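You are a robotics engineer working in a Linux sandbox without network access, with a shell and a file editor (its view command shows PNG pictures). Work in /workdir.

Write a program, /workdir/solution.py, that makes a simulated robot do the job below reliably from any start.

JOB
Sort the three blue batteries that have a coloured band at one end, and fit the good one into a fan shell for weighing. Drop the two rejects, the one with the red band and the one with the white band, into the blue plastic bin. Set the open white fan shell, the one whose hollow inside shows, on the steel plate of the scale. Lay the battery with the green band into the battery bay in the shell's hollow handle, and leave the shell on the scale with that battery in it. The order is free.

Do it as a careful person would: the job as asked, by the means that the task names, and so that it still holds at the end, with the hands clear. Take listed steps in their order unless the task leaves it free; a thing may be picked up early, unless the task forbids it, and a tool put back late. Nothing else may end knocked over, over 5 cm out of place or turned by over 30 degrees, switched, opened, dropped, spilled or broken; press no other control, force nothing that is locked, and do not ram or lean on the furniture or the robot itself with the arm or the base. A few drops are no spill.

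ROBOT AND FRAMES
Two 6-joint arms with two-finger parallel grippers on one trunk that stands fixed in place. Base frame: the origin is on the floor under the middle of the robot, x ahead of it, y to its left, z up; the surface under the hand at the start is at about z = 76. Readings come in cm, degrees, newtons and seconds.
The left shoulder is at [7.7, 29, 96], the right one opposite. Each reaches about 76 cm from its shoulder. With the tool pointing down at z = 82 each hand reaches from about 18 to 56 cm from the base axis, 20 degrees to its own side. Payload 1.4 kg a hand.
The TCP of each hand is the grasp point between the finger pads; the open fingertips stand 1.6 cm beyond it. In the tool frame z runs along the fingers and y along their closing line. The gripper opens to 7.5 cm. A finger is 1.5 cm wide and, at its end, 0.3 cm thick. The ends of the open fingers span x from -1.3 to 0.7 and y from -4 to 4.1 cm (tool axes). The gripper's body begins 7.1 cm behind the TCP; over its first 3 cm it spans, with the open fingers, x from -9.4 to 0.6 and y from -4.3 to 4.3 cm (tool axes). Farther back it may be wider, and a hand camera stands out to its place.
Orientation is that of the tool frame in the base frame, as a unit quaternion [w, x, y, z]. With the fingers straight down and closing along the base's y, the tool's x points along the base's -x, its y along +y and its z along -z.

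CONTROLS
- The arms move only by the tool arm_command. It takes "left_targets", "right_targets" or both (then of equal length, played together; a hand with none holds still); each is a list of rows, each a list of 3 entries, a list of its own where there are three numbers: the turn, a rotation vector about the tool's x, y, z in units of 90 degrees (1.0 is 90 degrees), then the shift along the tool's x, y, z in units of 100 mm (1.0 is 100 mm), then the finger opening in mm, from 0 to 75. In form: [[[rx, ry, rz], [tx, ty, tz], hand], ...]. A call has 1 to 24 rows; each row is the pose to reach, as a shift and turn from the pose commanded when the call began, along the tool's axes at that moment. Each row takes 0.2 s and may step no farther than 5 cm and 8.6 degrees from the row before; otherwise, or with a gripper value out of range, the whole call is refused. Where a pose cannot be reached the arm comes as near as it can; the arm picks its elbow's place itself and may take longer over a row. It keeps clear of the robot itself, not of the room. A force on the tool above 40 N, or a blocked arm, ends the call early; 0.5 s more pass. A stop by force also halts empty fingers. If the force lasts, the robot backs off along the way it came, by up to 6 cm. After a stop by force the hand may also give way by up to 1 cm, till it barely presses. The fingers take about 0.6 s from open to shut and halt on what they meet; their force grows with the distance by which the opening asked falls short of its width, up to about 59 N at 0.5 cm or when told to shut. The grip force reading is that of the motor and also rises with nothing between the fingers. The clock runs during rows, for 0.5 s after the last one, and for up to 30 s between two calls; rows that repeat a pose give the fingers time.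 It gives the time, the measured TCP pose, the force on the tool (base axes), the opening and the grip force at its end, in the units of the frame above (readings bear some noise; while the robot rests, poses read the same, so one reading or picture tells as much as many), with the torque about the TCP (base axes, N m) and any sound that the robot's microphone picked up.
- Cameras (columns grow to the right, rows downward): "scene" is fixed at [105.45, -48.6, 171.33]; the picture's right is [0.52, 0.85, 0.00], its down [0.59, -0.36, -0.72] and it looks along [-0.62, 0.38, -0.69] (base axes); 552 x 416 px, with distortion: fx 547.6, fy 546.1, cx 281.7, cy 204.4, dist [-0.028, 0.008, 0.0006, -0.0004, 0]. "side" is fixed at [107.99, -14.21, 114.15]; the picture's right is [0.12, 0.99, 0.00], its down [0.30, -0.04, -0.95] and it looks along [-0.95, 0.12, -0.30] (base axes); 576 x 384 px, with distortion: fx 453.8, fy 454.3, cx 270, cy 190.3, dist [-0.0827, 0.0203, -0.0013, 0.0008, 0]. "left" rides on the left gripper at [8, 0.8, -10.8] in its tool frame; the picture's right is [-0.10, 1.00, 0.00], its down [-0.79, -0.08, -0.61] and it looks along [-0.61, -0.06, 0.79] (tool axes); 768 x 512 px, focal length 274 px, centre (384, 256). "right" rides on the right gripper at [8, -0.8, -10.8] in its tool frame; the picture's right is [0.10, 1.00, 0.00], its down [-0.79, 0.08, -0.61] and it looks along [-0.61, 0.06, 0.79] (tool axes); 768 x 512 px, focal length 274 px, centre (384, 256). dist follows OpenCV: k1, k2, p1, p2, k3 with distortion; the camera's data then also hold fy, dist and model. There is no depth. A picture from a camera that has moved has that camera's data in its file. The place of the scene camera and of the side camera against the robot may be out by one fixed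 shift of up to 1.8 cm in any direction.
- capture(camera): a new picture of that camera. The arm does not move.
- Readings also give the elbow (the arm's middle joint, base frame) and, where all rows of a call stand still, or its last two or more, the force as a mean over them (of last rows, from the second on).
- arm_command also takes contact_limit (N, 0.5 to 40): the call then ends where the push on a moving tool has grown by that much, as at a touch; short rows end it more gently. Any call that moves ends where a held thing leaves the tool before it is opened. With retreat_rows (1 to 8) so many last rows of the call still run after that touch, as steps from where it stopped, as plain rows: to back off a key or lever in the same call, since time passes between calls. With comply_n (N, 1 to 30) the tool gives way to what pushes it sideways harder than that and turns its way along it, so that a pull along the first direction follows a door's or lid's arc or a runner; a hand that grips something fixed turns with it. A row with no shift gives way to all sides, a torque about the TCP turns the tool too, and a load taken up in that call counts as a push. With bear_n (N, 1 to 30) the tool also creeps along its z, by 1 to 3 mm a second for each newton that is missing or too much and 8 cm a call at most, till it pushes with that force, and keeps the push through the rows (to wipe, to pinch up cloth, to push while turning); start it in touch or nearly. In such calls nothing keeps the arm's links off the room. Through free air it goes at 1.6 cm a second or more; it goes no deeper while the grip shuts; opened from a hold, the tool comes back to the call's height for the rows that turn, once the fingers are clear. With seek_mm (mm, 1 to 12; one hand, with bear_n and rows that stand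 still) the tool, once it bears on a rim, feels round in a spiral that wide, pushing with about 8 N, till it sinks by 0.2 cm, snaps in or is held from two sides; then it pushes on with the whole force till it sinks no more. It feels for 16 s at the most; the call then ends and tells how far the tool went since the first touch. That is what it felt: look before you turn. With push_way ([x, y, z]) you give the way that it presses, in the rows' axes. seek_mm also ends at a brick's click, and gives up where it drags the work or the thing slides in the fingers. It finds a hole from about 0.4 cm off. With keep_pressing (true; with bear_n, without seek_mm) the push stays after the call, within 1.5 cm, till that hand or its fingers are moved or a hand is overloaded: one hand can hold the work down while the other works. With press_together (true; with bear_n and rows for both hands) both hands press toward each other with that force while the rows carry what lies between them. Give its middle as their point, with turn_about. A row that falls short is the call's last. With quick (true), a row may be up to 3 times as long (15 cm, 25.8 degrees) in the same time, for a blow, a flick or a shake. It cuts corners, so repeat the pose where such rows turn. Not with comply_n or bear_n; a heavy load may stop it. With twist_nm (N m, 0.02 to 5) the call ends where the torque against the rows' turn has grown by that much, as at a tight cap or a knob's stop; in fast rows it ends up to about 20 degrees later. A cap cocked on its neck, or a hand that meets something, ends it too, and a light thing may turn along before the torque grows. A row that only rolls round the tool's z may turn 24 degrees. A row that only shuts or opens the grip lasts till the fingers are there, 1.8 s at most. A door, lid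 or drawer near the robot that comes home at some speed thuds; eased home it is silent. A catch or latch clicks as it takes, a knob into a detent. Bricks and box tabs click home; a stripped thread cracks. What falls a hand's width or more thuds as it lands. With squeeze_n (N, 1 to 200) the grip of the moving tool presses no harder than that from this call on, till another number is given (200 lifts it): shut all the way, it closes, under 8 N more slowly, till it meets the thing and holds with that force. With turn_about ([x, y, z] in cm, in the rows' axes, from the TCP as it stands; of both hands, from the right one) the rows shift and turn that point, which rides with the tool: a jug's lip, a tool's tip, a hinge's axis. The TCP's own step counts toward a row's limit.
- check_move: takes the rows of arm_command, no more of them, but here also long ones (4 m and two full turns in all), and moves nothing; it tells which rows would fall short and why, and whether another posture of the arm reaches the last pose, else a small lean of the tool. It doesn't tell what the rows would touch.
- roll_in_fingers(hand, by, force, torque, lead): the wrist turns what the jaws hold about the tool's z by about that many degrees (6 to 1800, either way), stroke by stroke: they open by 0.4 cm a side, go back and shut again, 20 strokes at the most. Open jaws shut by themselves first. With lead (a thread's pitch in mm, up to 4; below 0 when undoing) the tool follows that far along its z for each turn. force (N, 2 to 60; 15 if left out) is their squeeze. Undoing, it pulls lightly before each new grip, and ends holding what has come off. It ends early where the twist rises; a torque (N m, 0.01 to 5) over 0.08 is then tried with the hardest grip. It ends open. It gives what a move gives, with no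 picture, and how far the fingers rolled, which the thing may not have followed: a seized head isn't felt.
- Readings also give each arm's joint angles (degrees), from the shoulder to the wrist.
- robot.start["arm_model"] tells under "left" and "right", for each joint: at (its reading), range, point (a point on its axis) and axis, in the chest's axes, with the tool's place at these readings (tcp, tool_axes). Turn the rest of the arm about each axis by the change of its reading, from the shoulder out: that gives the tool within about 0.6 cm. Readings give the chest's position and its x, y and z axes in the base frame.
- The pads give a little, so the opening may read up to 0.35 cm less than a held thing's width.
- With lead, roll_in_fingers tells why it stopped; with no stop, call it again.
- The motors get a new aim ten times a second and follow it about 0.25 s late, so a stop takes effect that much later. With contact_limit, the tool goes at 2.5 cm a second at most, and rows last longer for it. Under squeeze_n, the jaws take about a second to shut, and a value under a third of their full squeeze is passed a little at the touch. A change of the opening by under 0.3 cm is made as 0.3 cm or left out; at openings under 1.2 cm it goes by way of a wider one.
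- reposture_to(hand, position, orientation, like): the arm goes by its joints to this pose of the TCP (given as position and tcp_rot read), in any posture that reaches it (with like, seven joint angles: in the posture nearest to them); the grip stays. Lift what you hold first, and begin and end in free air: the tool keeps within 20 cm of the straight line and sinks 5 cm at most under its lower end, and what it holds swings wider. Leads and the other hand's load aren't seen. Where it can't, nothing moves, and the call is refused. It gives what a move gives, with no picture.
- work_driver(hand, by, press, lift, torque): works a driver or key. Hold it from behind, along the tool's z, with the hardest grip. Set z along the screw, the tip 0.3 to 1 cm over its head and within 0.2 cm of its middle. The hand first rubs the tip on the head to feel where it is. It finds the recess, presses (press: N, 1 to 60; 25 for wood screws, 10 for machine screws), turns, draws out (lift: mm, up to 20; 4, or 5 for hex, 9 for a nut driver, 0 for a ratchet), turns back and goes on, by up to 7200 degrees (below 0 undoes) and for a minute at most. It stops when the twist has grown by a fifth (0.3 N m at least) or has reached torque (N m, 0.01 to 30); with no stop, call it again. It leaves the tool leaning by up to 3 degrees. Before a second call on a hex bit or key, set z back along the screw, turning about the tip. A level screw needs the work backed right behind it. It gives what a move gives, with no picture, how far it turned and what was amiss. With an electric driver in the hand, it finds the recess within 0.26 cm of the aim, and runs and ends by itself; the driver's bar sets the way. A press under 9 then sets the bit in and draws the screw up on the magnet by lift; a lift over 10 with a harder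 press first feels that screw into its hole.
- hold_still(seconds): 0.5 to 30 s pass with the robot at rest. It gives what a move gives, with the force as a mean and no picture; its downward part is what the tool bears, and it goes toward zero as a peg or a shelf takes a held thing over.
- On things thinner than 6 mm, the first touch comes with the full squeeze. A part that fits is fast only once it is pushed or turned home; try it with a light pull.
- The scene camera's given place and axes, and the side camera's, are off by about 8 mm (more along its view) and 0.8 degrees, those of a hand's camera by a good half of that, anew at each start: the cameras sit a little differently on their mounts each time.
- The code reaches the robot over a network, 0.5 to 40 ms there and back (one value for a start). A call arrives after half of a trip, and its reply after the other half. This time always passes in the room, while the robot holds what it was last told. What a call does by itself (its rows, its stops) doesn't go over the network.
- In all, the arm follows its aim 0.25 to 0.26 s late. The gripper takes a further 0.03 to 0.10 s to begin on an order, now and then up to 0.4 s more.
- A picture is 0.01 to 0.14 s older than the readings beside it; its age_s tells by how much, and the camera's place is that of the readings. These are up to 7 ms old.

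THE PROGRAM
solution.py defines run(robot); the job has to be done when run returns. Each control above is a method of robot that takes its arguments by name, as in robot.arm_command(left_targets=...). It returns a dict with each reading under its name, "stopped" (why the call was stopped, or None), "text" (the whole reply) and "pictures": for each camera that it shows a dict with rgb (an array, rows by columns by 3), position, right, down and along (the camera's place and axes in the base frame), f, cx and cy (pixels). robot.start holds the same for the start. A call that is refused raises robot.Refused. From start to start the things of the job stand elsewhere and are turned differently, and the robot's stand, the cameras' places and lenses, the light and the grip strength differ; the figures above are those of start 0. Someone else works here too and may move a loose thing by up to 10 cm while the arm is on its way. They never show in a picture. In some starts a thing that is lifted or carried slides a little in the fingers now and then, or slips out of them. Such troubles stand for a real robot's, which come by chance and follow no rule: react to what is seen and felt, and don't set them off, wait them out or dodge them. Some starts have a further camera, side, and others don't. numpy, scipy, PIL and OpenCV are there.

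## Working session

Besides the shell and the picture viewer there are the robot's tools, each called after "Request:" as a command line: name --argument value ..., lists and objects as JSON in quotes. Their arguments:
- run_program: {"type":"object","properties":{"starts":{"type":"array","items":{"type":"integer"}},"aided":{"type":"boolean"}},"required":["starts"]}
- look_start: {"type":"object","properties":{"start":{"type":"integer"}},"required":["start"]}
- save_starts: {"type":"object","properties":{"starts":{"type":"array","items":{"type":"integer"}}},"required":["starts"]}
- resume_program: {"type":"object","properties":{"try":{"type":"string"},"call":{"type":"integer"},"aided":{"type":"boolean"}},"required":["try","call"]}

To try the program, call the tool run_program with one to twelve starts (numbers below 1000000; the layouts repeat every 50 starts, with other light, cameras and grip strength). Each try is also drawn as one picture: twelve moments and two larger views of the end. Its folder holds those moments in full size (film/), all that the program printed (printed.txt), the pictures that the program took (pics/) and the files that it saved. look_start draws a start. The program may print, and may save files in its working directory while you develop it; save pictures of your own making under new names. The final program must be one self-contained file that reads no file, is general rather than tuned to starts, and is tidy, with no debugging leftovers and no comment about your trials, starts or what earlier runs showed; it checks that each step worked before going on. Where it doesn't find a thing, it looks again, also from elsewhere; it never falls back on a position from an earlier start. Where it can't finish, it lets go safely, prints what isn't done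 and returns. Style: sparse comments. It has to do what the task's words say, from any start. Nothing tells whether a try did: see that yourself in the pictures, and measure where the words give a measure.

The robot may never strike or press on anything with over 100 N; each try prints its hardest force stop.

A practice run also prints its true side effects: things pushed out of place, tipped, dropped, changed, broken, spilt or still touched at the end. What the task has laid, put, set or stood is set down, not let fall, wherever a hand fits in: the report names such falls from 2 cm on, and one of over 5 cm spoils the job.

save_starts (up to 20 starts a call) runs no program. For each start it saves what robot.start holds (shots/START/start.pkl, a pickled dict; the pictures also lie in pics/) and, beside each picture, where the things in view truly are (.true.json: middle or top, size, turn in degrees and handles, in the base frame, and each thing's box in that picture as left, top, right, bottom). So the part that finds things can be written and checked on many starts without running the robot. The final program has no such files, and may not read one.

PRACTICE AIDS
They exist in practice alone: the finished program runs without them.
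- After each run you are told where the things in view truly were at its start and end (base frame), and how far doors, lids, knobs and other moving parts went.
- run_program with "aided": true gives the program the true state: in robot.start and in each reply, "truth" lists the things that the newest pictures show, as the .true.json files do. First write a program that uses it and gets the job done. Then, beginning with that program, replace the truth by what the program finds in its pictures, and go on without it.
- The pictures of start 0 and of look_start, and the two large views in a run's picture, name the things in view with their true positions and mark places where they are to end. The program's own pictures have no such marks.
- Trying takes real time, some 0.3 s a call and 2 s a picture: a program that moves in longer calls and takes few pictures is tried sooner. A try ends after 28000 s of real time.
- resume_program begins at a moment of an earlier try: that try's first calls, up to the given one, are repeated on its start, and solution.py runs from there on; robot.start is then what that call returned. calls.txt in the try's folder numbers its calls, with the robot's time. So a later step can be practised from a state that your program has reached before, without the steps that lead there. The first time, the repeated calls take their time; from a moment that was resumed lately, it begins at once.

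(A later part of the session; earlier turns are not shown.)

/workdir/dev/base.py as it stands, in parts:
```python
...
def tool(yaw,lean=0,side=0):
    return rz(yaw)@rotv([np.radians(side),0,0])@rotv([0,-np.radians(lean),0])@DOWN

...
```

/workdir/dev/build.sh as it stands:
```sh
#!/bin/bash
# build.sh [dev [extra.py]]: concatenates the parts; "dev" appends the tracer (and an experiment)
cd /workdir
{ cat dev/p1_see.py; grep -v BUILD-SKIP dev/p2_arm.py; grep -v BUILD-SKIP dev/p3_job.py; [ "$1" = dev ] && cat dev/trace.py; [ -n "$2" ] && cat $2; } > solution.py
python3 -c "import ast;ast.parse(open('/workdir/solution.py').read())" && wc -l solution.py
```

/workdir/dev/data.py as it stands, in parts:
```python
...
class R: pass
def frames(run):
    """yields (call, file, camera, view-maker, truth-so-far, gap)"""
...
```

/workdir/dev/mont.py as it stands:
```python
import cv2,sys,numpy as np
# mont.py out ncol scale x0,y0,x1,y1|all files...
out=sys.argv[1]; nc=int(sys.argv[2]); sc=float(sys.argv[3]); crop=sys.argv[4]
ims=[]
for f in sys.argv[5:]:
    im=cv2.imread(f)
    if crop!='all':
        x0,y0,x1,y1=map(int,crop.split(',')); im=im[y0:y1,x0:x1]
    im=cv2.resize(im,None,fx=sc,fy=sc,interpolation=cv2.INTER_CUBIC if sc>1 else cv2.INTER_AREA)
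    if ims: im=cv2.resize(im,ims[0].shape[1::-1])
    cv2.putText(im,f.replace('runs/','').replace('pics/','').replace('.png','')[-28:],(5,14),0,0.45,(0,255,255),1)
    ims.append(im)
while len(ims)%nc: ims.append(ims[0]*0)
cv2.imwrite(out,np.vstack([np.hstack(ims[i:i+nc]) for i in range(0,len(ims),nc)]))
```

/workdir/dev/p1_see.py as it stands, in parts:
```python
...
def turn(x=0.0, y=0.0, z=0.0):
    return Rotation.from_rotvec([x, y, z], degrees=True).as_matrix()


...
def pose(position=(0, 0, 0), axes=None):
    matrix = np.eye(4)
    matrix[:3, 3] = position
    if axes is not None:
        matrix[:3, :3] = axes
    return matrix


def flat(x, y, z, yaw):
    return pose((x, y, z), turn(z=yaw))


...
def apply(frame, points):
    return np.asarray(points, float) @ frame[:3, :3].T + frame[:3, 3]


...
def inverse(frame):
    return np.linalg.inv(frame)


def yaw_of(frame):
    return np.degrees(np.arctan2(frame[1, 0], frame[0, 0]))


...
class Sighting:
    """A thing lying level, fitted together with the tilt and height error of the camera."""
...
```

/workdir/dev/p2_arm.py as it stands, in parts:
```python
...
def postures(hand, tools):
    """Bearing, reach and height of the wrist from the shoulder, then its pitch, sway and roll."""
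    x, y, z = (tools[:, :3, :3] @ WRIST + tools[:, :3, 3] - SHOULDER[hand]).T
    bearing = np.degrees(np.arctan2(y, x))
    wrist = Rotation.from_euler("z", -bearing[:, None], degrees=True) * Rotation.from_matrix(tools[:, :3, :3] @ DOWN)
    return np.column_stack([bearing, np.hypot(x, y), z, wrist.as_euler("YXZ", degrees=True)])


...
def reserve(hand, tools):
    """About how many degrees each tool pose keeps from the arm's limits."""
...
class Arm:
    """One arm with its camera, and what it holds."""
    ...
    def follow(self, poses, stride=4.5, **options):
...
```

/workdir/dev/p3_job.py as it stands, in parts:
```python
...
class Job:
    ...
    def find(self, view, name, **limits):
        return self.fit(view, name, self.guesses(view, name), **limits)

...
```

View /tmp/m.png

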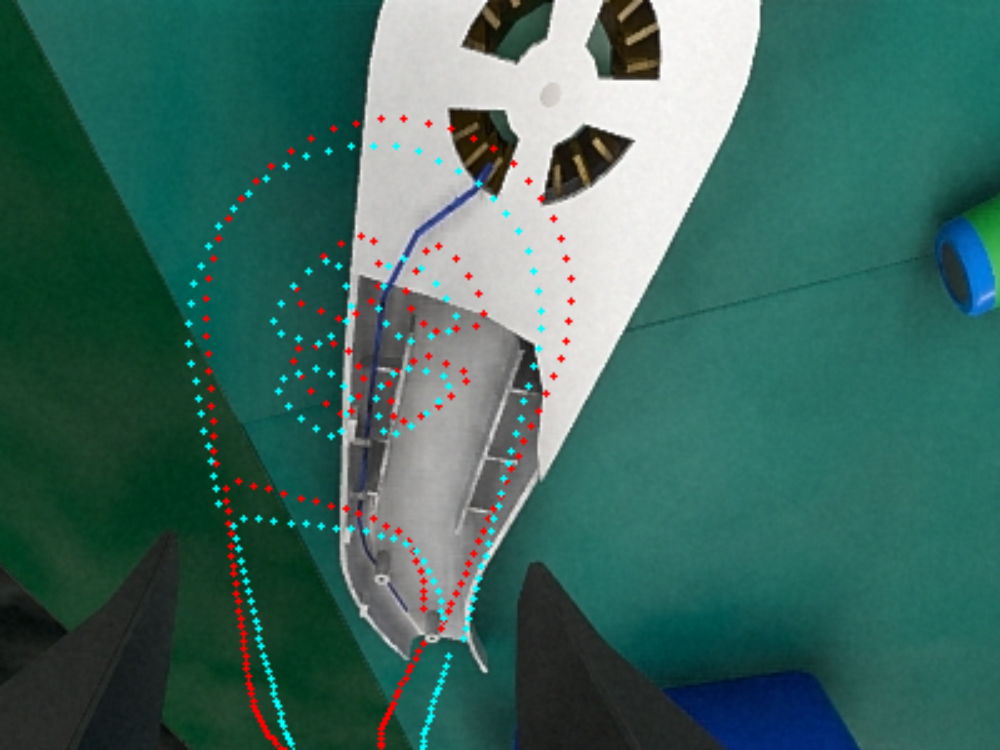

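```bash
cd /workdir; cat > /tmp/d1.py <<'E'
import sys; sys.path.insert(0,'/workdir/dev')
from data import *
run='runs/009_start0'
for n,f,c,mk,truth,gap,ev in frames(run):
    if n in (30,32,43,56):
        v=mk(); print(n,f,'tool',v.tool[:3,3].round(2),'cam in tool',apply(inverse(v.tool),v.camera[:3,3]).round(2), json.load(open(f[:-4]+'.json')).get('position'), v.camera[:3,3].round(2))
        best=None
        for dx,dy,dz in product((-3,-1.5,0,1.5,3),(-3,-1.5,0,1.5,3),(0,)):
            s=Sighting(v,'shell',flat(52.37+dx,-5.09+dy,75.71+dz,-116.6),(-4.2,6))
            if best is None or s.support>best.support: best=s
        s=best; print('   ',s.pose[:3,3].round(2),round(yaw_of(s.pose),1),s.tilt.round(1),s.shown,s.support)
E
python3 /tmp/d1.py; ls runs/009_start0/pics | sed -n 70,90p
```

```text
30 runs/009_start0/pics/038_right.png tool [49.73 -7.66 87.75] cam in tool [  7.82  -1.15 -11.21] [45.69, -16.56, 96.93] [ 45.97 -16.58  97.46]
    [52.36 -5.05 75.75] -116.6 [-4.2  5.9] 1.0 0.9095238095238095
32 runs/009_start0/pics/040_right.png tool [51.74 -6.95 79.76] cam in tool [  7.84  -1.13 -11.12] [48.69, -15.7, 89.37] [ 49.04 -15.73  89.86]
    [48.94 -7.13 74.41] -120.3 [-3.9 -3.7] 0.8238095238095238 0.3988439306358382
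43 runs/009_start0/pics/053_right.png tool [50.7  -8.73 79.84] cam in tool [  7.83  -1.17 -11.1 ] [48.09, -16.89, 90.06] [ 48.46 -16.9   90.53]
    [49.57 -6.12 73.04] -116.0 [-7.1  9.5] 1.0 0.8952380952380953
56 runs/009_start0/pics/068_right.png tool [51.46 -6.8  79.87] cam in tool [  7.81  -1.14 -11.14] [47.89, -14.8, 89.95] [ 48.22 -14.8   90.45]
    [48.73 -7.49 73.88] -115.8 [-8.9  0.3] 0.7380952380952381 0.5096774193548387
088_side.png
089_left.json
089_left.png
090_right.json
090_right.png
092_right.json
092_right.png
095_right.json
095_right.png
097_right.json
097_right.png
102_scene.json
102_scene.png
103_side.json
103_side.png
104_left.json
104_left.png
105_right.json
105_right.png
107_right.json
107_right.png
```

```bash
cd /workdir; ls runs/009_start0/pics | grep png | sed -n 8,30p | tr '\n' ' '; ls runs/009_start0 runs/009_start0/film; sed -n 28,50p runs/009_start0/calls.txt | cut -c1-200; cat runs/009_start0/pics/040_right.json; python3 - <<'E'
import pickle
log,ev=pickle.load(open('/workdir/runs/009_start0/log.pkl','rb'))
for n in (31,32): print(log[n][2]['text'])
E
```

```text
012_left.png 017_left.png 020_left.png 028_left.png 031_left.png 038_right.png 040_right.png 045_scene.png 046_side.png 047_left.png 048_right.png 051_right.png 053_right.png 058_scene.png 059_side.png 060_left.png 061_right.png 064_right.png 066_right.png 068_right.png 074_scene.png 075_side.png 076_left.png runs/009_start0:
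calls.txt
film
film.png
log.pkl
pics
printed.txt
solution.py
trace.txt

runs/009_start0/film:
00_0s.png
01_17s.png
02_35s.png
03_49s.png
04_64s.png
05_79s.png
06_92s.png
07_107s.png
08_125s.png
09_139s.png
10_167s.png
11_182s.png
28 44.2 s arm_command
29 48.7 s arm_command
30 48.7 s capture
31 50.8 s arm_command
32 50.8 s capture
33 52.4 s hold_still
34 54.0 s arm_command
35 58.7 s arm_command
36 58.7 s capture
37 58.8 s capture
38 58.8 s capture
39 58.9 s capture
40 64.0 s arm_command
41 64.1 s capture
42 66.0 s arm_command
43 66.0 s capture
44 67.7 s hold_still
45 69.3 s arm_command
46 74.0 s arm_command
47 74.0 s capture
48 74.1 s capture
49 74.1 s capture
50 74.2 s capture
{"position": [48.69, -15.7, 89.37], "right": [-0.9396, 0.3421, 0.0084], "down": [0.2503, 0.6705, 0.6984], "along": [0.2333, 0.6584, -0.7156], "f": 273.5, "cx": 384.0, "cy": 256.0, "age_s": 0.039}t: 50.8
left_position: [28.53, 39.86, 99.94]
left_tcp_rot: [-0.004, -0.173, 0.985, 0.0]
left_force: [-3.8, -0.8, -0.5]
left_wrist_torque: [0.02, 0.05, -0.08]
left_finger_gap: 7.44
left_finger_force: 0.1
left_joint angles: [-23.0, 4.3, 0.0, 95.7, 80.4, 90.1, -3.1]
left_elbow: [9.7, 31.6, 122.3]
right_position: [51.74, -6.95, 79.76]
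right_tcp_rot: [0.044, -0.532, 0.844, 0.04]
right_force: [8.7, 5.4, -1.2]
right_wrist_torque: [-0.08, 0.04, 0.01]
right_finger_gap: 7.52
right_finger_force: 0.1
right_joint angles: [28.1, 75.6, 0.0, 24.5, 75.2, 85.1, -36.2]
right_elbow: [30.3, -17.0, 102.62]
right joints allow a turn about the tool's z of: [10.0, -80.0]
chest position: [-0.01, -0.01, 96.0]
chest axes: [[1.0, 0.0, 0.0], [0.0, 1.0, 0.0], [0.0, 0.0, 1.0]]
taken
```

```bash
cd /workdir; cat > /tmp/x1.py <<'E'

def run(robot):
    for c in ('right','scene','side'): robot.capture(camera=c)
    r=robot.hold_still(seconds=2); print(r['right_position'],r['right_force'],r['right_joint angles'])
    for c in ('right',): robot.capture(camera=c)
E
dev/build.sh x /tmp/x1.py
```

```text
1157 solution.py
```

Request:
resume_program --try "009_start0" --call 31

```text
start 0: the program ran to its end; ended at 53 s after 5 calls; force stops 0; side effects: none; picture: runs/010_start0/film.png
truly, at the start (base frame, cm): red-ringed battery middle [26.7, 11.9, 76.9], turned -147.0 degrees; parts bin middle [46.2, 17.7, 79.3], turned 7.0 degrees; white-ringed battery middle [30.8, -7.1, 76.9], turned -138.0 degrees; fan shell middle [51.5, -4.1, 77.3], turned -116.0 degrees; bench scale pan top [37.8, -27.0, 77.8], turned -90.0 degrees; green-ringed battery middle [38.8, -6.2, 76.9], turned -160.0 degrees; battery bay top [52.3, -3.8, 76.2], turned -116.0 degrees; battery lead middle [28.4, -10.1, 77.0]; white-ringed battery plug middle [25.2, -16.9, 76.2], turned 62.0 degrees; battery lead middle [22.2, -16.6, 76.2]; red-ringed battery plug middle [20.8, 4.9, 76.8], turned 58.0 degrees; bench scale middle [36.0, -27.0, 76.9], turned -90.0 degrees; bench scale tare button middle [27.4, -32.5, 77.9], slid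 to -0.0 (shut 0.0, open 0.2); battery lead middle [16.8, 4.6, 75.3]; fan wheel middle [49.0, -10.6, 77.2], turned to -0.0 degrees (shut 0.0, open 360.0)
truly, at the end (base frame, cm): red-ringed battery middle [46.0, 17.4, 77.3], turned 98.0 degrees; parts bin middle [46.2, 17.7, 79.3], turned 7.0 degrees; white-ringed battery middle [30.8, -7.1, 76.9], turned -138.0 degrees; fan shell middle [51.5, -4.1, 77.3], turned -116.0 degrees; bench scale pan top [37.8, -27.0, 77.8], turned -90.0 degrees; green-ringed battery middle [38.8, -6.2, 76.9], turned -160.0 degrees; battery bay top [52.3, -3.8, 76.2], turned -116.0 degrees; fan wheel middle [49.0, -10.6, 77.2], turned to -0.0 degrees (shut 0.0, open 360.0); battery lead middle [28.4, -10.1, 77.0]; bench scale middle [36.0, -27.0, 76.9], turned -90.0 degrees; battery lead middle [43.6, 24.5, 83.0]; white-ringed battery plug middle [25.2, -16.9, 76.2], turned 62.0 degrees; battery lead middle [22.2, -16.6, 76.2]; red-ringed battery plug middle [43.5, 24.7, 78.5], turned 2.0 degrees; bench scale tare button middle [27.4, -32.5, 77.9], slid to -0.0 (shut 0.0, open 0.2)
truly, parts that move: bench scale tare button slides from 0 (shut) to 2 (open) mm: -0 at the start, -0 to -0 on the way, -0 at the end; fan wheel turns from 0 (shut) to 360 (open) degrees: -0 at the start, -0 to -0 on the way, -0 at the end
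[52.19, -6.73, 80.6] [5.8, 4.1, -0.4] [28.0, 74.0, 0.0, 25.7, 73.9, 85.1, -36.1]
```

```bash
cd /workdir; ls runs/010_start0/pics | grep png; python3 dev/mont.py /tmp/m.png 2 1 all $(ls runs/010_start0/pics/*.png | tail -4)
```

```text
041_right.png
042_scene.png
043_side.png
045_right.png
```

View /tmp/m.png

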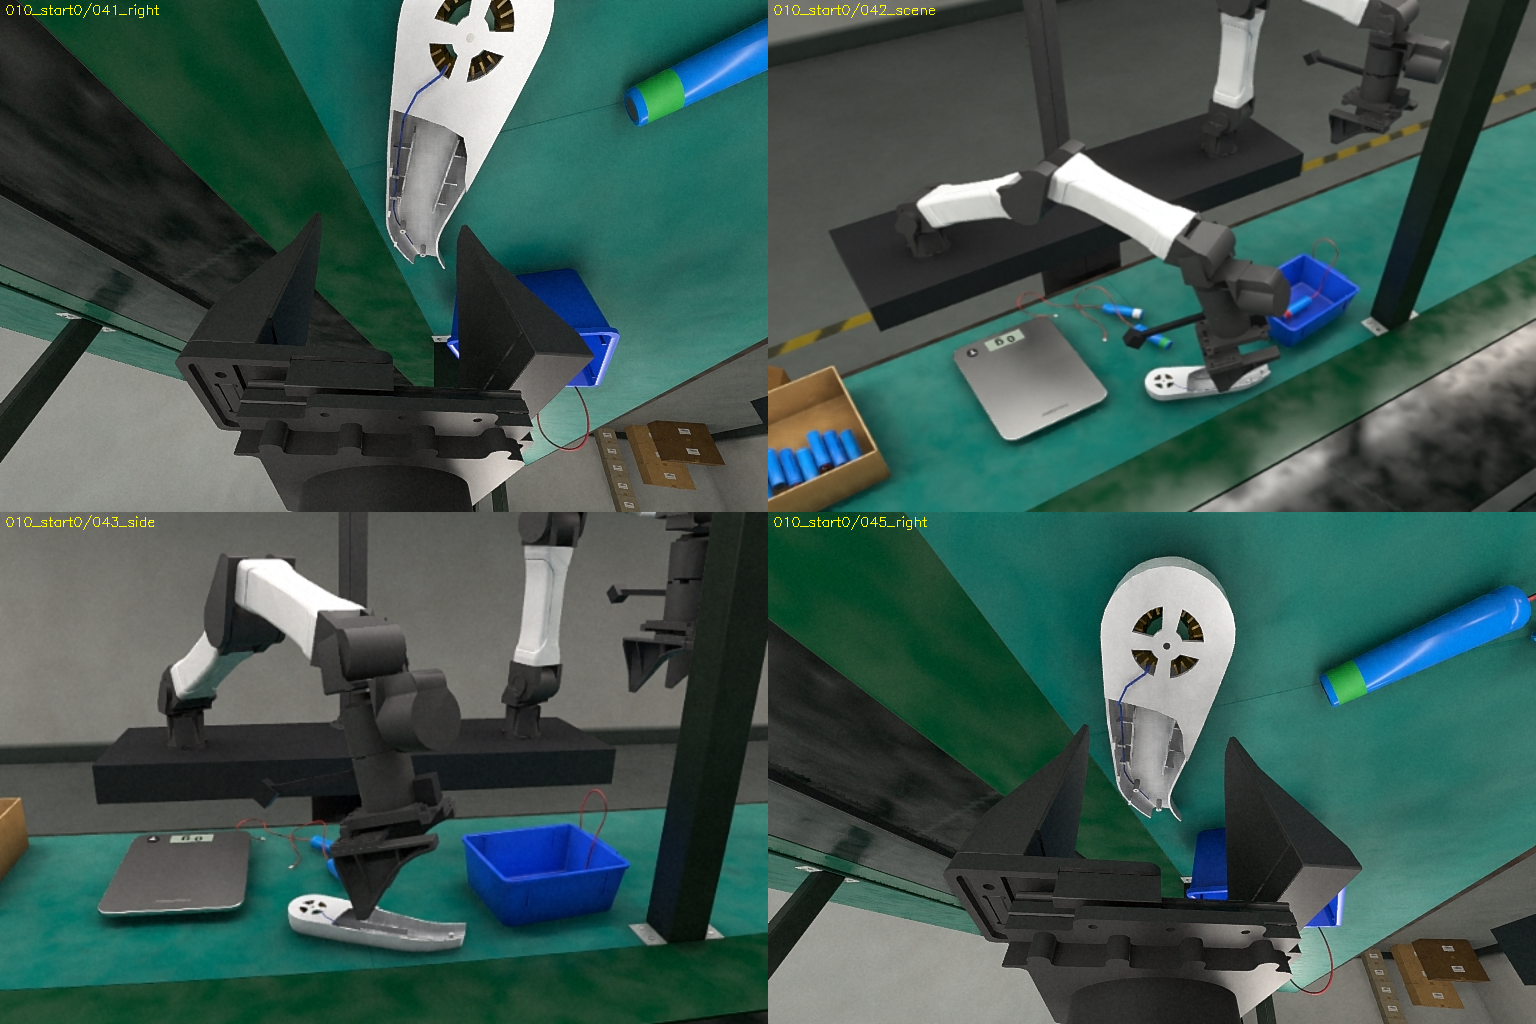

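```bash
cd /workdir; cat > /tmp/x1.py <<'E'

def run(robot):
    import time
    for k in range(12):
        r=robot.capture(camera='right'); print(r.get('t'),r.get('right_position'),r.get('right_joint angles'),r['pictures']['right'].get('age_s'))
        time.sleep(0.08)
E
dev/build.sh x /tmp/x1.py
```

```text
1158 solution.py
```

Request:
resume_program --try "009_start0" --call 31

```text
start 0: the program ran to its end; ended at 52 s after 12 calls; force stops 0; side effects: none; picture: runs/011_start0/film.png
truly, at the start (base frame, cm): red-ringed battery middle [26.7, 11.9, 76.9], turned -147.0 degrees; parts bin middle [46.2, 17.7, 79.3], turned 7.0 degrees; white-ringed battery middle [30.8, -7.1, 76.9], turned -138.0 degrees; fan shell middle [51.5, -4.1, 77.3], turned -116.0 degrees; bench scale pan top [37.8, -27.0, 77.8], turned -90.0 degrees; green-ringed battery middle [38.8, -6.2, 76.9], turned -160.0 degrees; battery bay top [52.3, -3.8, 76.2], turned -116.0 degrees; battery lead middle [28.4, -10.1, 77.0]; white-ringed battery plug middle [25.2, -16.9, 76.2], turned 62.0 degrees; battery lead middle [22.2, -16.6, 76.2]; red-ringed battery plug middle [20.8, 4.9, 76.8], turned 58.0 degrees; bench scale middle [36.0, -27.0, 76.9], turned -90.0 degrees; bench scale tare button middle [27.4, -32.5, 77.9], slid to -0.0 (shut 0.0, open 0.2); battery lead middle [16.8, 4.6, 75.3]; fan wheel middle [49.0, -10.6, 77.2], turned to -0.0 degrees (shut 0.0, open 360.0)
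truly, at the end (base frame, cm): red-ringed battery middle [46.0, 17.4, 77.3], turned 98.0 degrees; parts bin middle [46.2, 17.7, 79.3], turned 7.0 degrees; white-ringed battery middle [30.8, -7.1, 76.9], turned -138.0 degrees; fan shell middle [51.5, -4.1, 77.3], turned -116.0 degrees; bench scale pan top [37.8, -27.0, 77.8], turned -90.0 degrees; green-ringed battery middle [38.8, -6.2, 76.9], turned -160.0 degrees; battery bay top [52.3, -3.8, 76.2], turned -116.0 degrees; fan wheel middle [49.0, -10.6, 77.2], turned to -0.0 degrees (shut 0.0, open 360.0); battery lead middle [28.4, -10.1, 77.0]; battery lead middle [43.6, 24.5, 83.0]; bench scale middle [36.0, -27.0, 76.9], turned -90.0 degrees; battery lead middle [22.2, -16.6, 76.2]; bench scale tare button middle [27.4, -32.5, 77.9], slid to -0.0 (shut 0.0, open 0.2)
truly, parts that move: bench scale tare button slides from 0 (shut) to 2 (open) mm: -0 at the start, -0 to -0 on the way, -0 at the end; fan wheel turns from 0 (shut) to 360 (open) degrees: -0 at the start, -0 to -0 on the way, -0 at the end
None None None 0.039
None None None 0.025
None None None 0.022
None None None 0.032
None None None 0.052
None None None 0.039
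None None None 0.049
None None None 0.046
None None None 0.022
None None None 0.052
None None None 0.029
None None None 0.049
```

```bash
cd /workdir; python3 dev/mont.py /tmp/m.png 4 0.5 all $(ls runs/011_start0/pics/*.png | tail -12)
```

```text
(no output)
```

View /tmp/m.png

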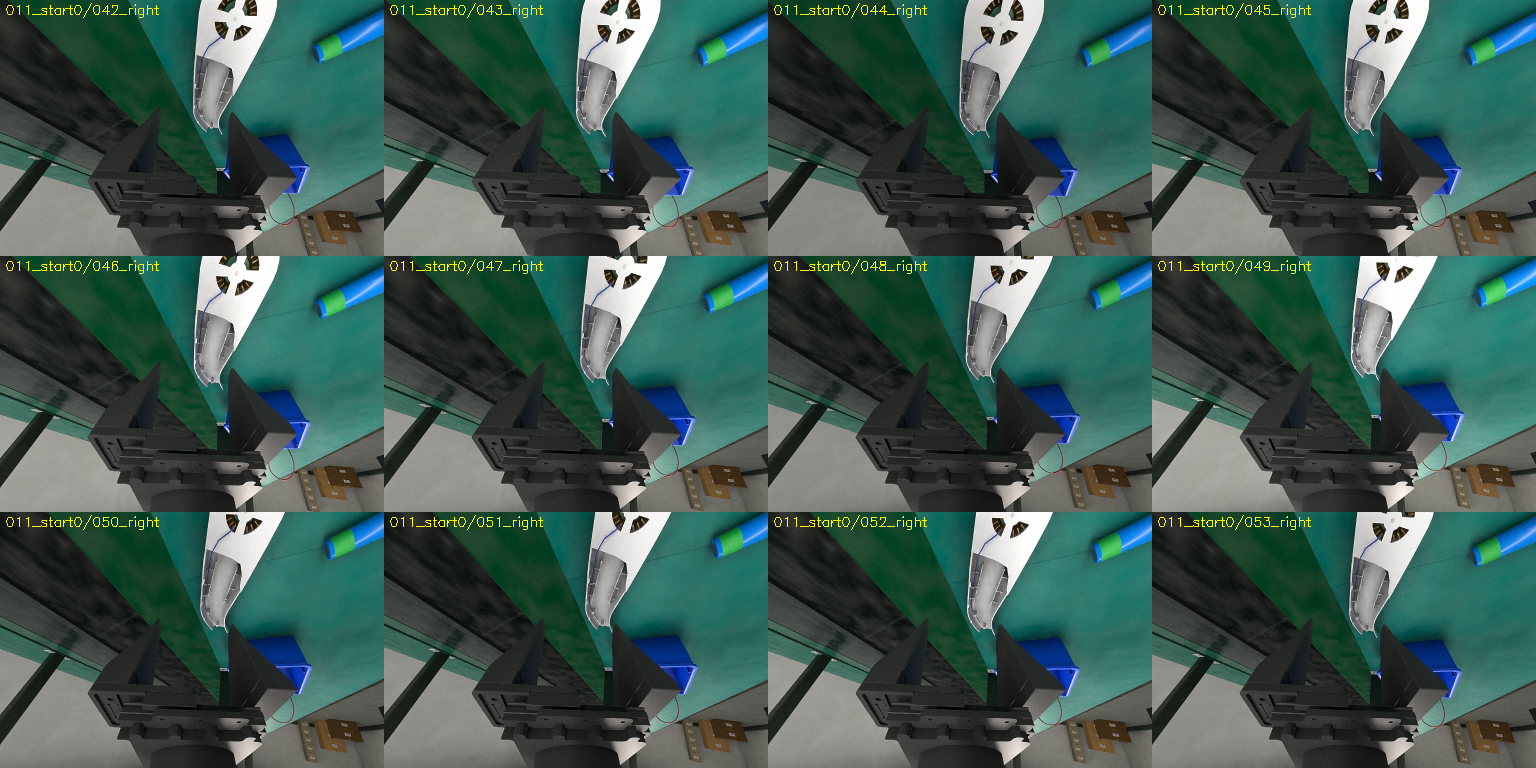

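```bash
cd /workdir; for f in $(ls runs/011_start0/pics/*.json | tail -12); do python3 -c "
import json,sys; j=json.load(open('$f')); print(j['position'],j['along'])"; done; cat > /tmp/x1.py <<'E'

def run(robot):
    import time
    for k in range(12):
        r=robot.hold_still(seconds=0.5); print(r.get('t'),r.get('right_position'),r.get('right_joint angles'),r['right_force'])
        r=robot.capture(camera='right')
E
dev/build.sh x /tmp/x1.py
```

```text
[48.7, -15.69, 89.38] [0.2335, 0.6582, -0.7157]
[48.58, -15.73, 88.86] [0.2234, 0.6531, -0.7236]
[48.49, -15.8, 88.54] [0.216, 0.6488, -0.7296]
[48.48, -15.81, 88.58] [0.2159, 0.6487, -0.7297]
[48.53, -15.79, 88.76] [0.2196, 0.651, -0.7266]
[48.56, -15.75, 88.92] [0.2236, 0.653, -0.7236]
[48.58, -15.74, 88.94] [0.2247, 0.6536, -0.7227]
[48.57, -15.76, 89.24] [0.2289, 0.6549, -0.7203]
[48.76, -15.64, 90.12] [0.2472, 0.6648, -0.705]
[48.95, -15.55, 90.14] [0.2555, 0.6691, -0.6979]
[48.94, -15.55, 90.12] [0.255, 0.6689, -0.6983]
[48.94, -15.55, 90.11] [0.2547, 0.6688, -0.6986]
1158 solution.py
```

Request:
resume_program --try "009_start0" --call 31

```text
start 0: the program ran to its end; ended at 63 s after 24 calls; force stops 0; side effects: none; picture: runs/012_start0/film.png
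truly, at the start (base frame, cm): red-ringed battery middle [26.7, 11.9, 76.9], turned -147.0 degrees; parts bin middle [46.2, 17.7, 79.3], turned 7.0 degrees; white-ringed battery middle [30.8, -7.1, 76.9], turned -138.0 degrees; fan shell middle [51.5, -4.1, 77.3], turned -116.0 degrees; bench scale pan top [37.8, -27.0, 77.8], turned -90.0 degrees; green-ringed battery middle [38.8, -6.2, 76.9], turned -160.0 degrees; battery bay top [52.3, -3.8, 76.2], turned -116.0 degrees; battery lead middle [28.4, -10.1, 77.0]; white-ringed battery plug middle [25.2, -16.9, 76.2], turned 62.0 degrees; battery lead middle [22.2, -16.6, 76.2]; red-ringed battery plug middle [20.8, 4.9, 76.8], turned 58.0 degrees; bench scale middle [36.0, -27.0, 76.9], turned -90.0 degrees; bench scale tare button middle [27.4, -32.5, 77.9], slid to -0.0 (shut 0.0, open 0.2); battery lead middle [16.8, 4.6, 75.3]; fan wheel middle [49.0, -10.6, 77.2], turned to -0.0 degrees (shut 0.0, open 360.0)
truly, at the end (base frame, cm): red-ringed battery middle [46.0, 17.4, 77.3], turned 98.0 degrees; parts bin middle [46.2, 17.7, 79.3], turned 7.0 degrees; white-ringed battery middle [30.8, -7.1, 76.9], turned -138.0 degrees; fan shell middle [51.5, -4.1, 77.3], turned -116.0 degrees; bench scale pan top [37.8, -27.0, 77.8], turned -90.0 degrees; green-ringed battery middle [38.8, -6.2, 76.9], turned -160.0 degrees; battery bay top [52.3, -3.8, 76.2], turned -116.0 degrees; fan wheel middle [49.0, -10.6, 77.2], turned to -0.0 degrees (shut 0.0, open 360.0); battery lead middle [28.4, -10.1, 77.0]; bench scale middle [36.0, -27.0, 76.9], turned -90.0 degrees; battery lead middle [43.6, 24.5, 83.0]; battery lead middle [22.2, -16.6, 76.2]; bench scale tare button middle [27.4, -32.5, 77.9], slid to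 -0.0 (shut 0.0, open 0.2)
truly, parts that move: bench scale tare button slides from 0 (shut) to 2 (open) mm: -0 at the start, -0 to -0 on the way, -0 at the end; fan wheel turns from 0 (shut) to 360 (open) degrees: -0 at the start, -0 to -0 on the way, -0 at the end
51.8 [52.13, -6.76, 80.62] [28.0, 74.0, 0.0, 25.7, 74.0, 85.1, -36.1] [8.6, 4.4, 0.3]
52.8 [52.18, -6.73, 80.59] [28.0, 74.0, 0.0, 25.7, 73.8, 85.1, -36.1] [5.2, 4.1, 0.9]
53.9 [52.02, -6.81, 80.39] [28.0, 74.1, 0.0, 26.2, 73.9, 85.1, -36.1] [5.1, 3.3, 1.5]
55.0 [52.02, -6.81, 80.39] [28.0, 74.0, 0.0, 26.2, 73.9, 85.1, -36.1] [6.5, 1.9, -0.2]
56.0 [52.02, -6.82, 80.38] [28.0, 74.0, 0.0, 26.2, 73.9, 85.1, -36.1] [5.1, 3.6, 0.6]
57.1 [52.02, -6.82, 80.38] [28.0, 74.0, 0.0, 26.2, 73.9, 85.1, -36.1] [4.9, 3.1, 0.9]
58.1 [52.02, -6.83, 80.38] [28.0, 74.0, 0.0, 26.2, 73.9, 85.1, -36.1] [4.4, 1.9, 0.6]
59.2 [52.02, -6.83, 80.38] [28.0, 74.0, 0.0, 26.2, 73.9, 85.1, -36.1] [4.9, 2.9, 0.6]
60.3 [52.02, -6.83, 80.37] [28.0, 74.0, 0.0, 26.2, 73.9, 85.1, -36.1] [3.9, 2.0, 0.1]
61.3 [52.01, -6.84, 80.37] [28.0, 74.0, 0.0, 26.3, 73.9, 85.1, -36.1] [4.2, 2.0, 0.1]
62.4 [52.01, -6.84, 80.37] [28.0, 74.0, 0.0, 26.3, 73.8, 85.1, -36.1] [4.6, 2.8, 0.4]
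63.5 [52.03, -6.84, 80.35] [28.0, 74.0, 0.0, 26.4, 73.7, 85.1, -36.1] [3.8, 0.7, -0.4]
```

```bash
cd /workdir; python3 dev/mont.py /tmp/m.png 4 0.5 all $(ls runs/012_start0/pics/*.png | tail -12)
```

```text
(no output)
```

View /tmp/m.png

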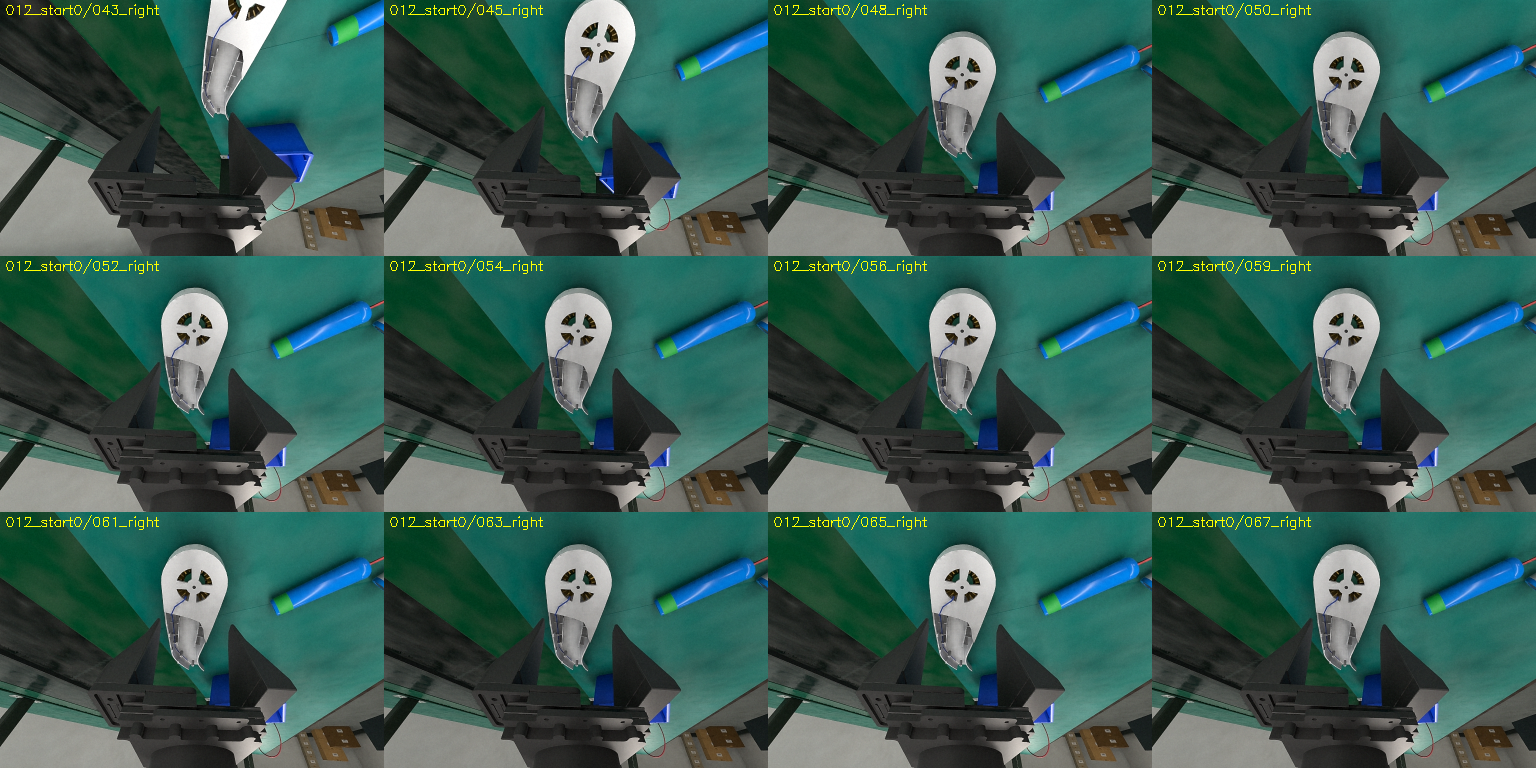

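```bash
cd /workdir; cat > /tmp/d2.py <<'E'
import sys,glob,re,pickle,numpy as np
rows=[]
for run in sorted(glob.glob('runs/00[789]_*')):
    log,ev=pickle.load(open(run+'/log.pkl','rb'))
    hands={e[0]:e[1] for e in ev}
    def j(n,h):
        while h+'_joint angles' not in log[n][2]: n-=1
        return log[n][2][h+'_joint angles']
    prev=None
    for l in open(run+'/trace.txt'):
        m=re.match(r'\[(\d+) .*sight (\w+) \((\S+) (\S+) (\S+) y(\S+)\) sh (\S+) su (\S+) tilt \[(\S+), (\S+)\]',l)
        if 'travel' in l: prev=None
        if m:
            n=int(m[1]); p=np.array([float(m[i]) for i in (3,4,5,9,10)])
            if prev and prev[0]==m[2]: rows.append((j(n,hands[n])[3],np.linalg.norm(p[:3]-prev[1][:3]),np.linalg.norm(p[3:]-prev[1][3:]),run,n,m[2]))
            prev=(m[2],p,hands[n])
        if 'SETBACK in sight' in l:
            n=int(l[1:l.find(' ')]); h=list(log[n][2]['pictures'])[0]
            if h in('left','right'): print(run,n,l.strip()[-45:],j(n,h))
a=np.array([r[:3] for r in rows])
for lo,hi in ((0,25),(25,30),(30,35),(35,40),(40,50),(50,70),(70,90),(90,180)):
    s=a[(a[:,0]>=lo)&(a[:,0]<hi)]
    if len(s): print(lo,hi,len(s),np.percentile(s[:,1],[50,90,100]).round(2),np.percentile(s[:,2],[50,90,100]).round(1))
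for r in sorted(rows,key=lambda r:-r[1])[:12]: print(np.round(r[:3],1),r[3:])
E
python3 /tmp/d2.py
```

```text
runs/008_start0 48  in sight : the fan shell is not where it was [28.0, 76.2, 0.0, 21.7, 76.4, 85.1, -35.8]
runs/008_start0 69  in sight : the fan shell is not where it was [27.1, 76.4, 0.0, 23.0, 80.4, 88.3, -36.4]
runs/008_start0 92  in sight : the fan shell is not where it was [28.2, 73.9, 0.0, 28.5, 73.4, 85.6, -34.3]
runs/008_start0 112  in sight : the fan shell is not where it was [27.4, 77.6, 0.0, 21.8, 80.2, 87.1, -35.7]
runs/008_start0 166  in sight : the fan shell is not where it was [26.8, 71.5, 0.0, 33.0, 74.4, 87.2, -35.5]
runs/008_start0 188  in sight : the fan shell is not where it was [30.2, 78.7, 0.0, 16.1, 76.1, 88.0, -32.2]
runs/008_start17 109  the white-banded battery is not where it was [10.0, 37.6, 0.0, 75.4, 63.0, 70.1, -79.0]
runs/008_start21 70  in sight : the fan shell is not where it was [48.6, 53.8, 0.0, 44.9, 60.1, 84.4, -11.2]
runs/008_start21 160  the white-banded battery is not where it was [51.2, 50.2, 0.0, 58.9, 41.6, 83.2, -19.6]
runs/008_start21 174  the white-banded battery is not where it was [50.8, 49.5, 0.0, 59.6, 41.6, 82.9, -20.2]
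runs/008_start21 188  the white-banded battery is not where it was [51.1, 50.2, 0.0, 58.0, 42.4, 82.9, -19.9]
runs/008_start21 202  the white-banded battery is not where it was [51.2, 48.8, 0.0, 60.8, 41.1, 83.3, -19.8]
runs/008_start21 216  the white-banded battery is not where it was [51.4, 50.6, 0.0, 58.5, 41.5, 83.2, -19.6]
runs/008_start21 230  the white-banded battery is not where it was [51.2, 49.3, 0.0, 60.6, 40.9, 83.4, -19.2]
runs/008_start35 137  the white-banded battery is not where it was [2.3, 21.4, 0.0, 105.3, 49.8, 114.3, 81.9]
runs/008_start8 165  the white-banded battery is not where it was [-15.8, 9.5, 0.0, 118.1, 50.9, 90.3, 70.7]
runs/008_start9 135  the white-banded battery is not where it was [-2.7, 43.3, 0.0, 68.2, 75.2, 66.2, -104.4]
runs/008_start9 171  the white-banded battery is not where it was [-5.2, 37.8, 0.0, 74.0, 72.2, 71.0, -104.8]
runs/009_start0 32  in sight : the fan shell is not where it was [28.1, 75.6, 0.0, 24.5, 75.2, 85.1, -36.2]
runs/009_start0 43  in sight : the fan shell is not where it was [27.4, 74.9, 0.0, 26.2, 78.2, 86.7, -36.6]
runs/009_start0 56  in sight : the fan shell is not where it was [29.8, 73.4, 0.0, 29.0, 72.6, 89.9, -34.0]
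runs/009_start0 67  in sight : the fan shell is not where it was [27.3, 74.5, 0.0, 29.1, 76.3, 86.7, -37.1]
runs/009_start0 80  in sight : the fan shell is not where it was [28.6, 76.9, 0.0, 24.6, 69.6, 81.2, -34.2]
runs/009_start0 99  in sight : the fan shell is not where it was [28.4, 49.9, 0.0, 62.1, 56.5, 87.0, -35.6]
runs/009_start2 49  in sight : the fan shell is not where it was [22.2, 69.4, 0.0, 34.4, 59.6, 76.2, -46.1]
runs/009_start30 125  in sight : the fan shell is not where it was [10.8, 24.3, 0.0, 114.3, 44.9, 93.9, 114.2]
runs/009_start39 48  in sight : the fan shell is not where it was [31.4, 78.9, 0.0, 23.2, 61.4, 91.1, -92.5]
0 25 3 [0.18 0.8  0.96] [0.6 0.8 0.8]
25 30 1 [0.11 0.11 0.11] [0.5 0.5 0.5]
30 35 4 [0.35 2.39 3.21] [0.8 3.6 4.6]
35 40 7 [0.29 1.03 1.93] [0.5 1.9 2.5]
40 50 20 [0.19 0.53 2.09] [0.3 2.7 4.3]
50 70 52 [0.23 0.45 0.72] [0.5 1.8 3.9]
70 90 55 [0.24 0.67 1.15] [0.6 2.7 4.1]
90 180 154 [0.19 0.55 1.67] [0.5 2.3 6.6]
[32.8  3.2  4.6] ('runs/009_start0', 95, 'shell')
[46.7  2.1  3.7] ('runs/008_start0', 141, 'shell')
[37.2  1.9  2.5] ('runs/008_start0', 138, 'shell')
[104.4   1.7   0.5] ('runs/008_start35', 118, 'white')
[90.9  1.5  0.7] ('runs/008_start9', 152, 'white')
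[123.3   1.3   6.6] ('runs/008_start21', 27, 'white')
[1.167e+02 1.200e+00 1.000e-01] ('runs/008_start6', 108, 'shell')
[84.7  1.2  0.2] ('runs/008_start9', 117, 'white')
[24.4  1.   0.8] ('runs/009_start39', 65, 'shell')
[40.5  0.9  4.3] ('runs/008_start6', 142, 'white')
[74.5  0.9  2.4] ('runs/009_start1', 5, 'red')
[97.8  0.9  2.1] ('runs/009_start30', 76, 'green')
```

```bash
cd /workdir; python3 - <<'E'
import sys; sys.path.insert(0,'dev')
from data import *
log,ev=pickle.load(open('runs/009_start0/log.pkl','rb'))
r=R(); r.start=log[31][2]; a=Arm(r,'right'); print(a.tool.round(3).tolist(), reserve('right',a.tool[None]), postures('right',a.tool[None]))
E
cat > /tmp/x1.py <<'E'

def run(robot):
    r0=robot.hold_still(seconds=0.5); robot.start.update(r0)
    arm=Arm(robot,'right'); top=arm.tool
    heading=turn(z=postures('right',top[None])[0,0])
    def flow(a,b):
        a,b=[cv2.cvtColor(x[:200],cv2.COLOR_RGB2GRAY) for x in (a,b)]
        p=cv2.goodFeaturesToTrack(a,80,0.05,5); q,ok,_=cv2.calcOpticalFlowPyrLK(a,b,p,None,winSize=(31,31),maxLevel=4)
        return np.median(np.linalg.norm((q-p)[ok[:,0]>0],axis=2)).round(1)
    for lean in (9,6,4,2,0,-2):
        t=pose((52.0,-6.8,81.5),heading@turn(y=-lean)@heading.T@np.array(TOOL)[:3,:3])
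        arm.follow([t],stride=2)
        P=[robot.capture(camera='right')['pictures']['right']['rgb']]
        for s in (0.5,2.5):
            r=robot.hold_still(seconds=s); P.append(robot.capture(camera='right')['pictures']['right']['rgb'])
        print(lean,reserve('right',t[None]).round(1),r['right_joint angles'][3],flow(P[0],P[2]),flow(P[1],P[2]))
        arm.follow([top]); robot.hold_still(seconds=2)
E
python3 - <<'E' >> /tmp/x1.py
import sys; sys.path.insert(0,'/workdir/dev')
from data import *
log,ev=pickle.load(open('/workdir/runs/009_start0/log.pkl','rb'))
r=R(); r.start=log[31][2]; a=Arm(r,'right'); print('TOOL=',a.tool.tolist())
E
dev/build.sh x /tmp/x1.py
```

```text
[[-0.429, -0.903, 0.032, 51.74], [-0.895, 0.43, 0.114, -6.95], [-0.117, 0.021, -0.993, 79.76], [0.0, 0.0, 0.0, 1.0]] [1.36876588] [[27.99299288 53.30730073  0.80849194 -4.70712841  4.94330399 36.25277466]]
1170 solution.py
```

Request:
resume_program --try "009_start0" --call 30

```text
start 0: the program crashed; ended at 85 s after 32 calls; force stops 0; side effects: none; picture: runs/013_start0/film.png
truly, at the start (base frame, cm): red-ringed battery middle [26.7, 11.9, 76.9], turned -147.0 degrees; parts bin middle [46.2, 17.7, 79.3], turned 7.0 degrees; white-ringed battery middle [30.8, -7.1, 76.9], turned -138.0 degrees; fan shell middle [51.5, -4.1, 77.3], turned -116.0 degrees; bench scale pan top [37.8, -27.0, 77.8], turned -90.0 degrees; green-ringed battery middle [38.8, -6.2, 76.9], turned -160.0 degrees; battery bay top [52.3, -3.8, 76.2], turned -116.0 degrees; battery lead middle [28.4, -10.1, 77.0]; white-ringed battery plug middle [25.2, -16.9, 76.2], turned 62.0 degrees; battery lead middle [22.2, -16.6, 76.2]; red-ringed battery plug middle [20.8, 4.9, 76.8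], turned 58.0 degrees; bench scale middle [36.0, -27.0, 76.9], turned -90.0 degrees; bench scale tare button middle [27.4, -32.5, 77.9], slid to -0.0 (shut 0.0, open 0.2); battery lead middle [16.8, 4.6, 75.3]; fan wheel middle [49.0, -10.6, 77.2], turned to -0.0 degrees (shut 0.0, open 360.0)
truly, at the end (base frame, cm): red-ringed battery middle [46.0, 17.4, 77.3], turned 98.0 degrees; parts bin middle [46.2, 17.7, 79.3], turned 7.0 degrees; white-ringed battery middle [30.8, -7.1, 76.9], turned -138.0 degrees; fan shell middle [51.4, -4.1, 77.3], turned -116.0 degrees; bench scale pan top [37.8, -27.0, 77.8], turned -90.0 degrees; green-ringed battery middle [38.8, -6.2, 76.9], turned -160.0 degrees; battery bay top [52.2, -3.7, 76.2], turned -116.0 degrees; fan wheel middle [48.8, -10.6, 77.2], turned to -0.0 degrees (shut 0.0, open 360.0); green-ringed battery plug middle [34.7, -12.9, 76.2], turned -36.0 degrees; battery lead middle [28.4, -10.1, 77.0]; bench scale middle [36.0, -27.0, 76.9], turned -90.0 degrees; white-ringed battery plug middle [25.2, -16.9, 76.2], turned 62.0 degrees; battery lead middle [22.2, -16.6, 76.2]; battery lead middle [43.6, 24.5, 83.0]; bench scale tare button middle [27.4, -32.5, 77.9], slid to -0.0 (shut 0.0, open 0.2); red-ringed battery plug middle [43.5, 24.7, 78.5], turned 2.0 degrees
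truly, parts that move: bench scale tare button slides from 0 (shut) to 2 (open) mm: -0 at the start, -0 to -0 on the way, -0 at the end; fan wheel turns from 0 (shut) to 360 (open) degrees: -0 at the start, -0 to -0 on the way, -0 at the end
9 [17.2] 54.7 0.5 0.4
6 [10.9] 46.0 0.8 0.6
4 [6.7] 38.6 24.9 0.8
2 [2.5] 25.0 36.8 90.2
Traceback (most recent call last):
  File "solution.py", line 1169, in run
    arm.follow([top]); robot.hold_still(seconds=2)
    ~~~~~~~~~~^^^^^^^
  File "solution.py", line 609, in follow
    raise Setback(f"the {self.hand} arm stopped: {reply['stopped']}")
<run_path>.Setback: the right arm stopped: stopped in row 3 (right hand): the arm was blocked; the commanded pose is now the measured one
```

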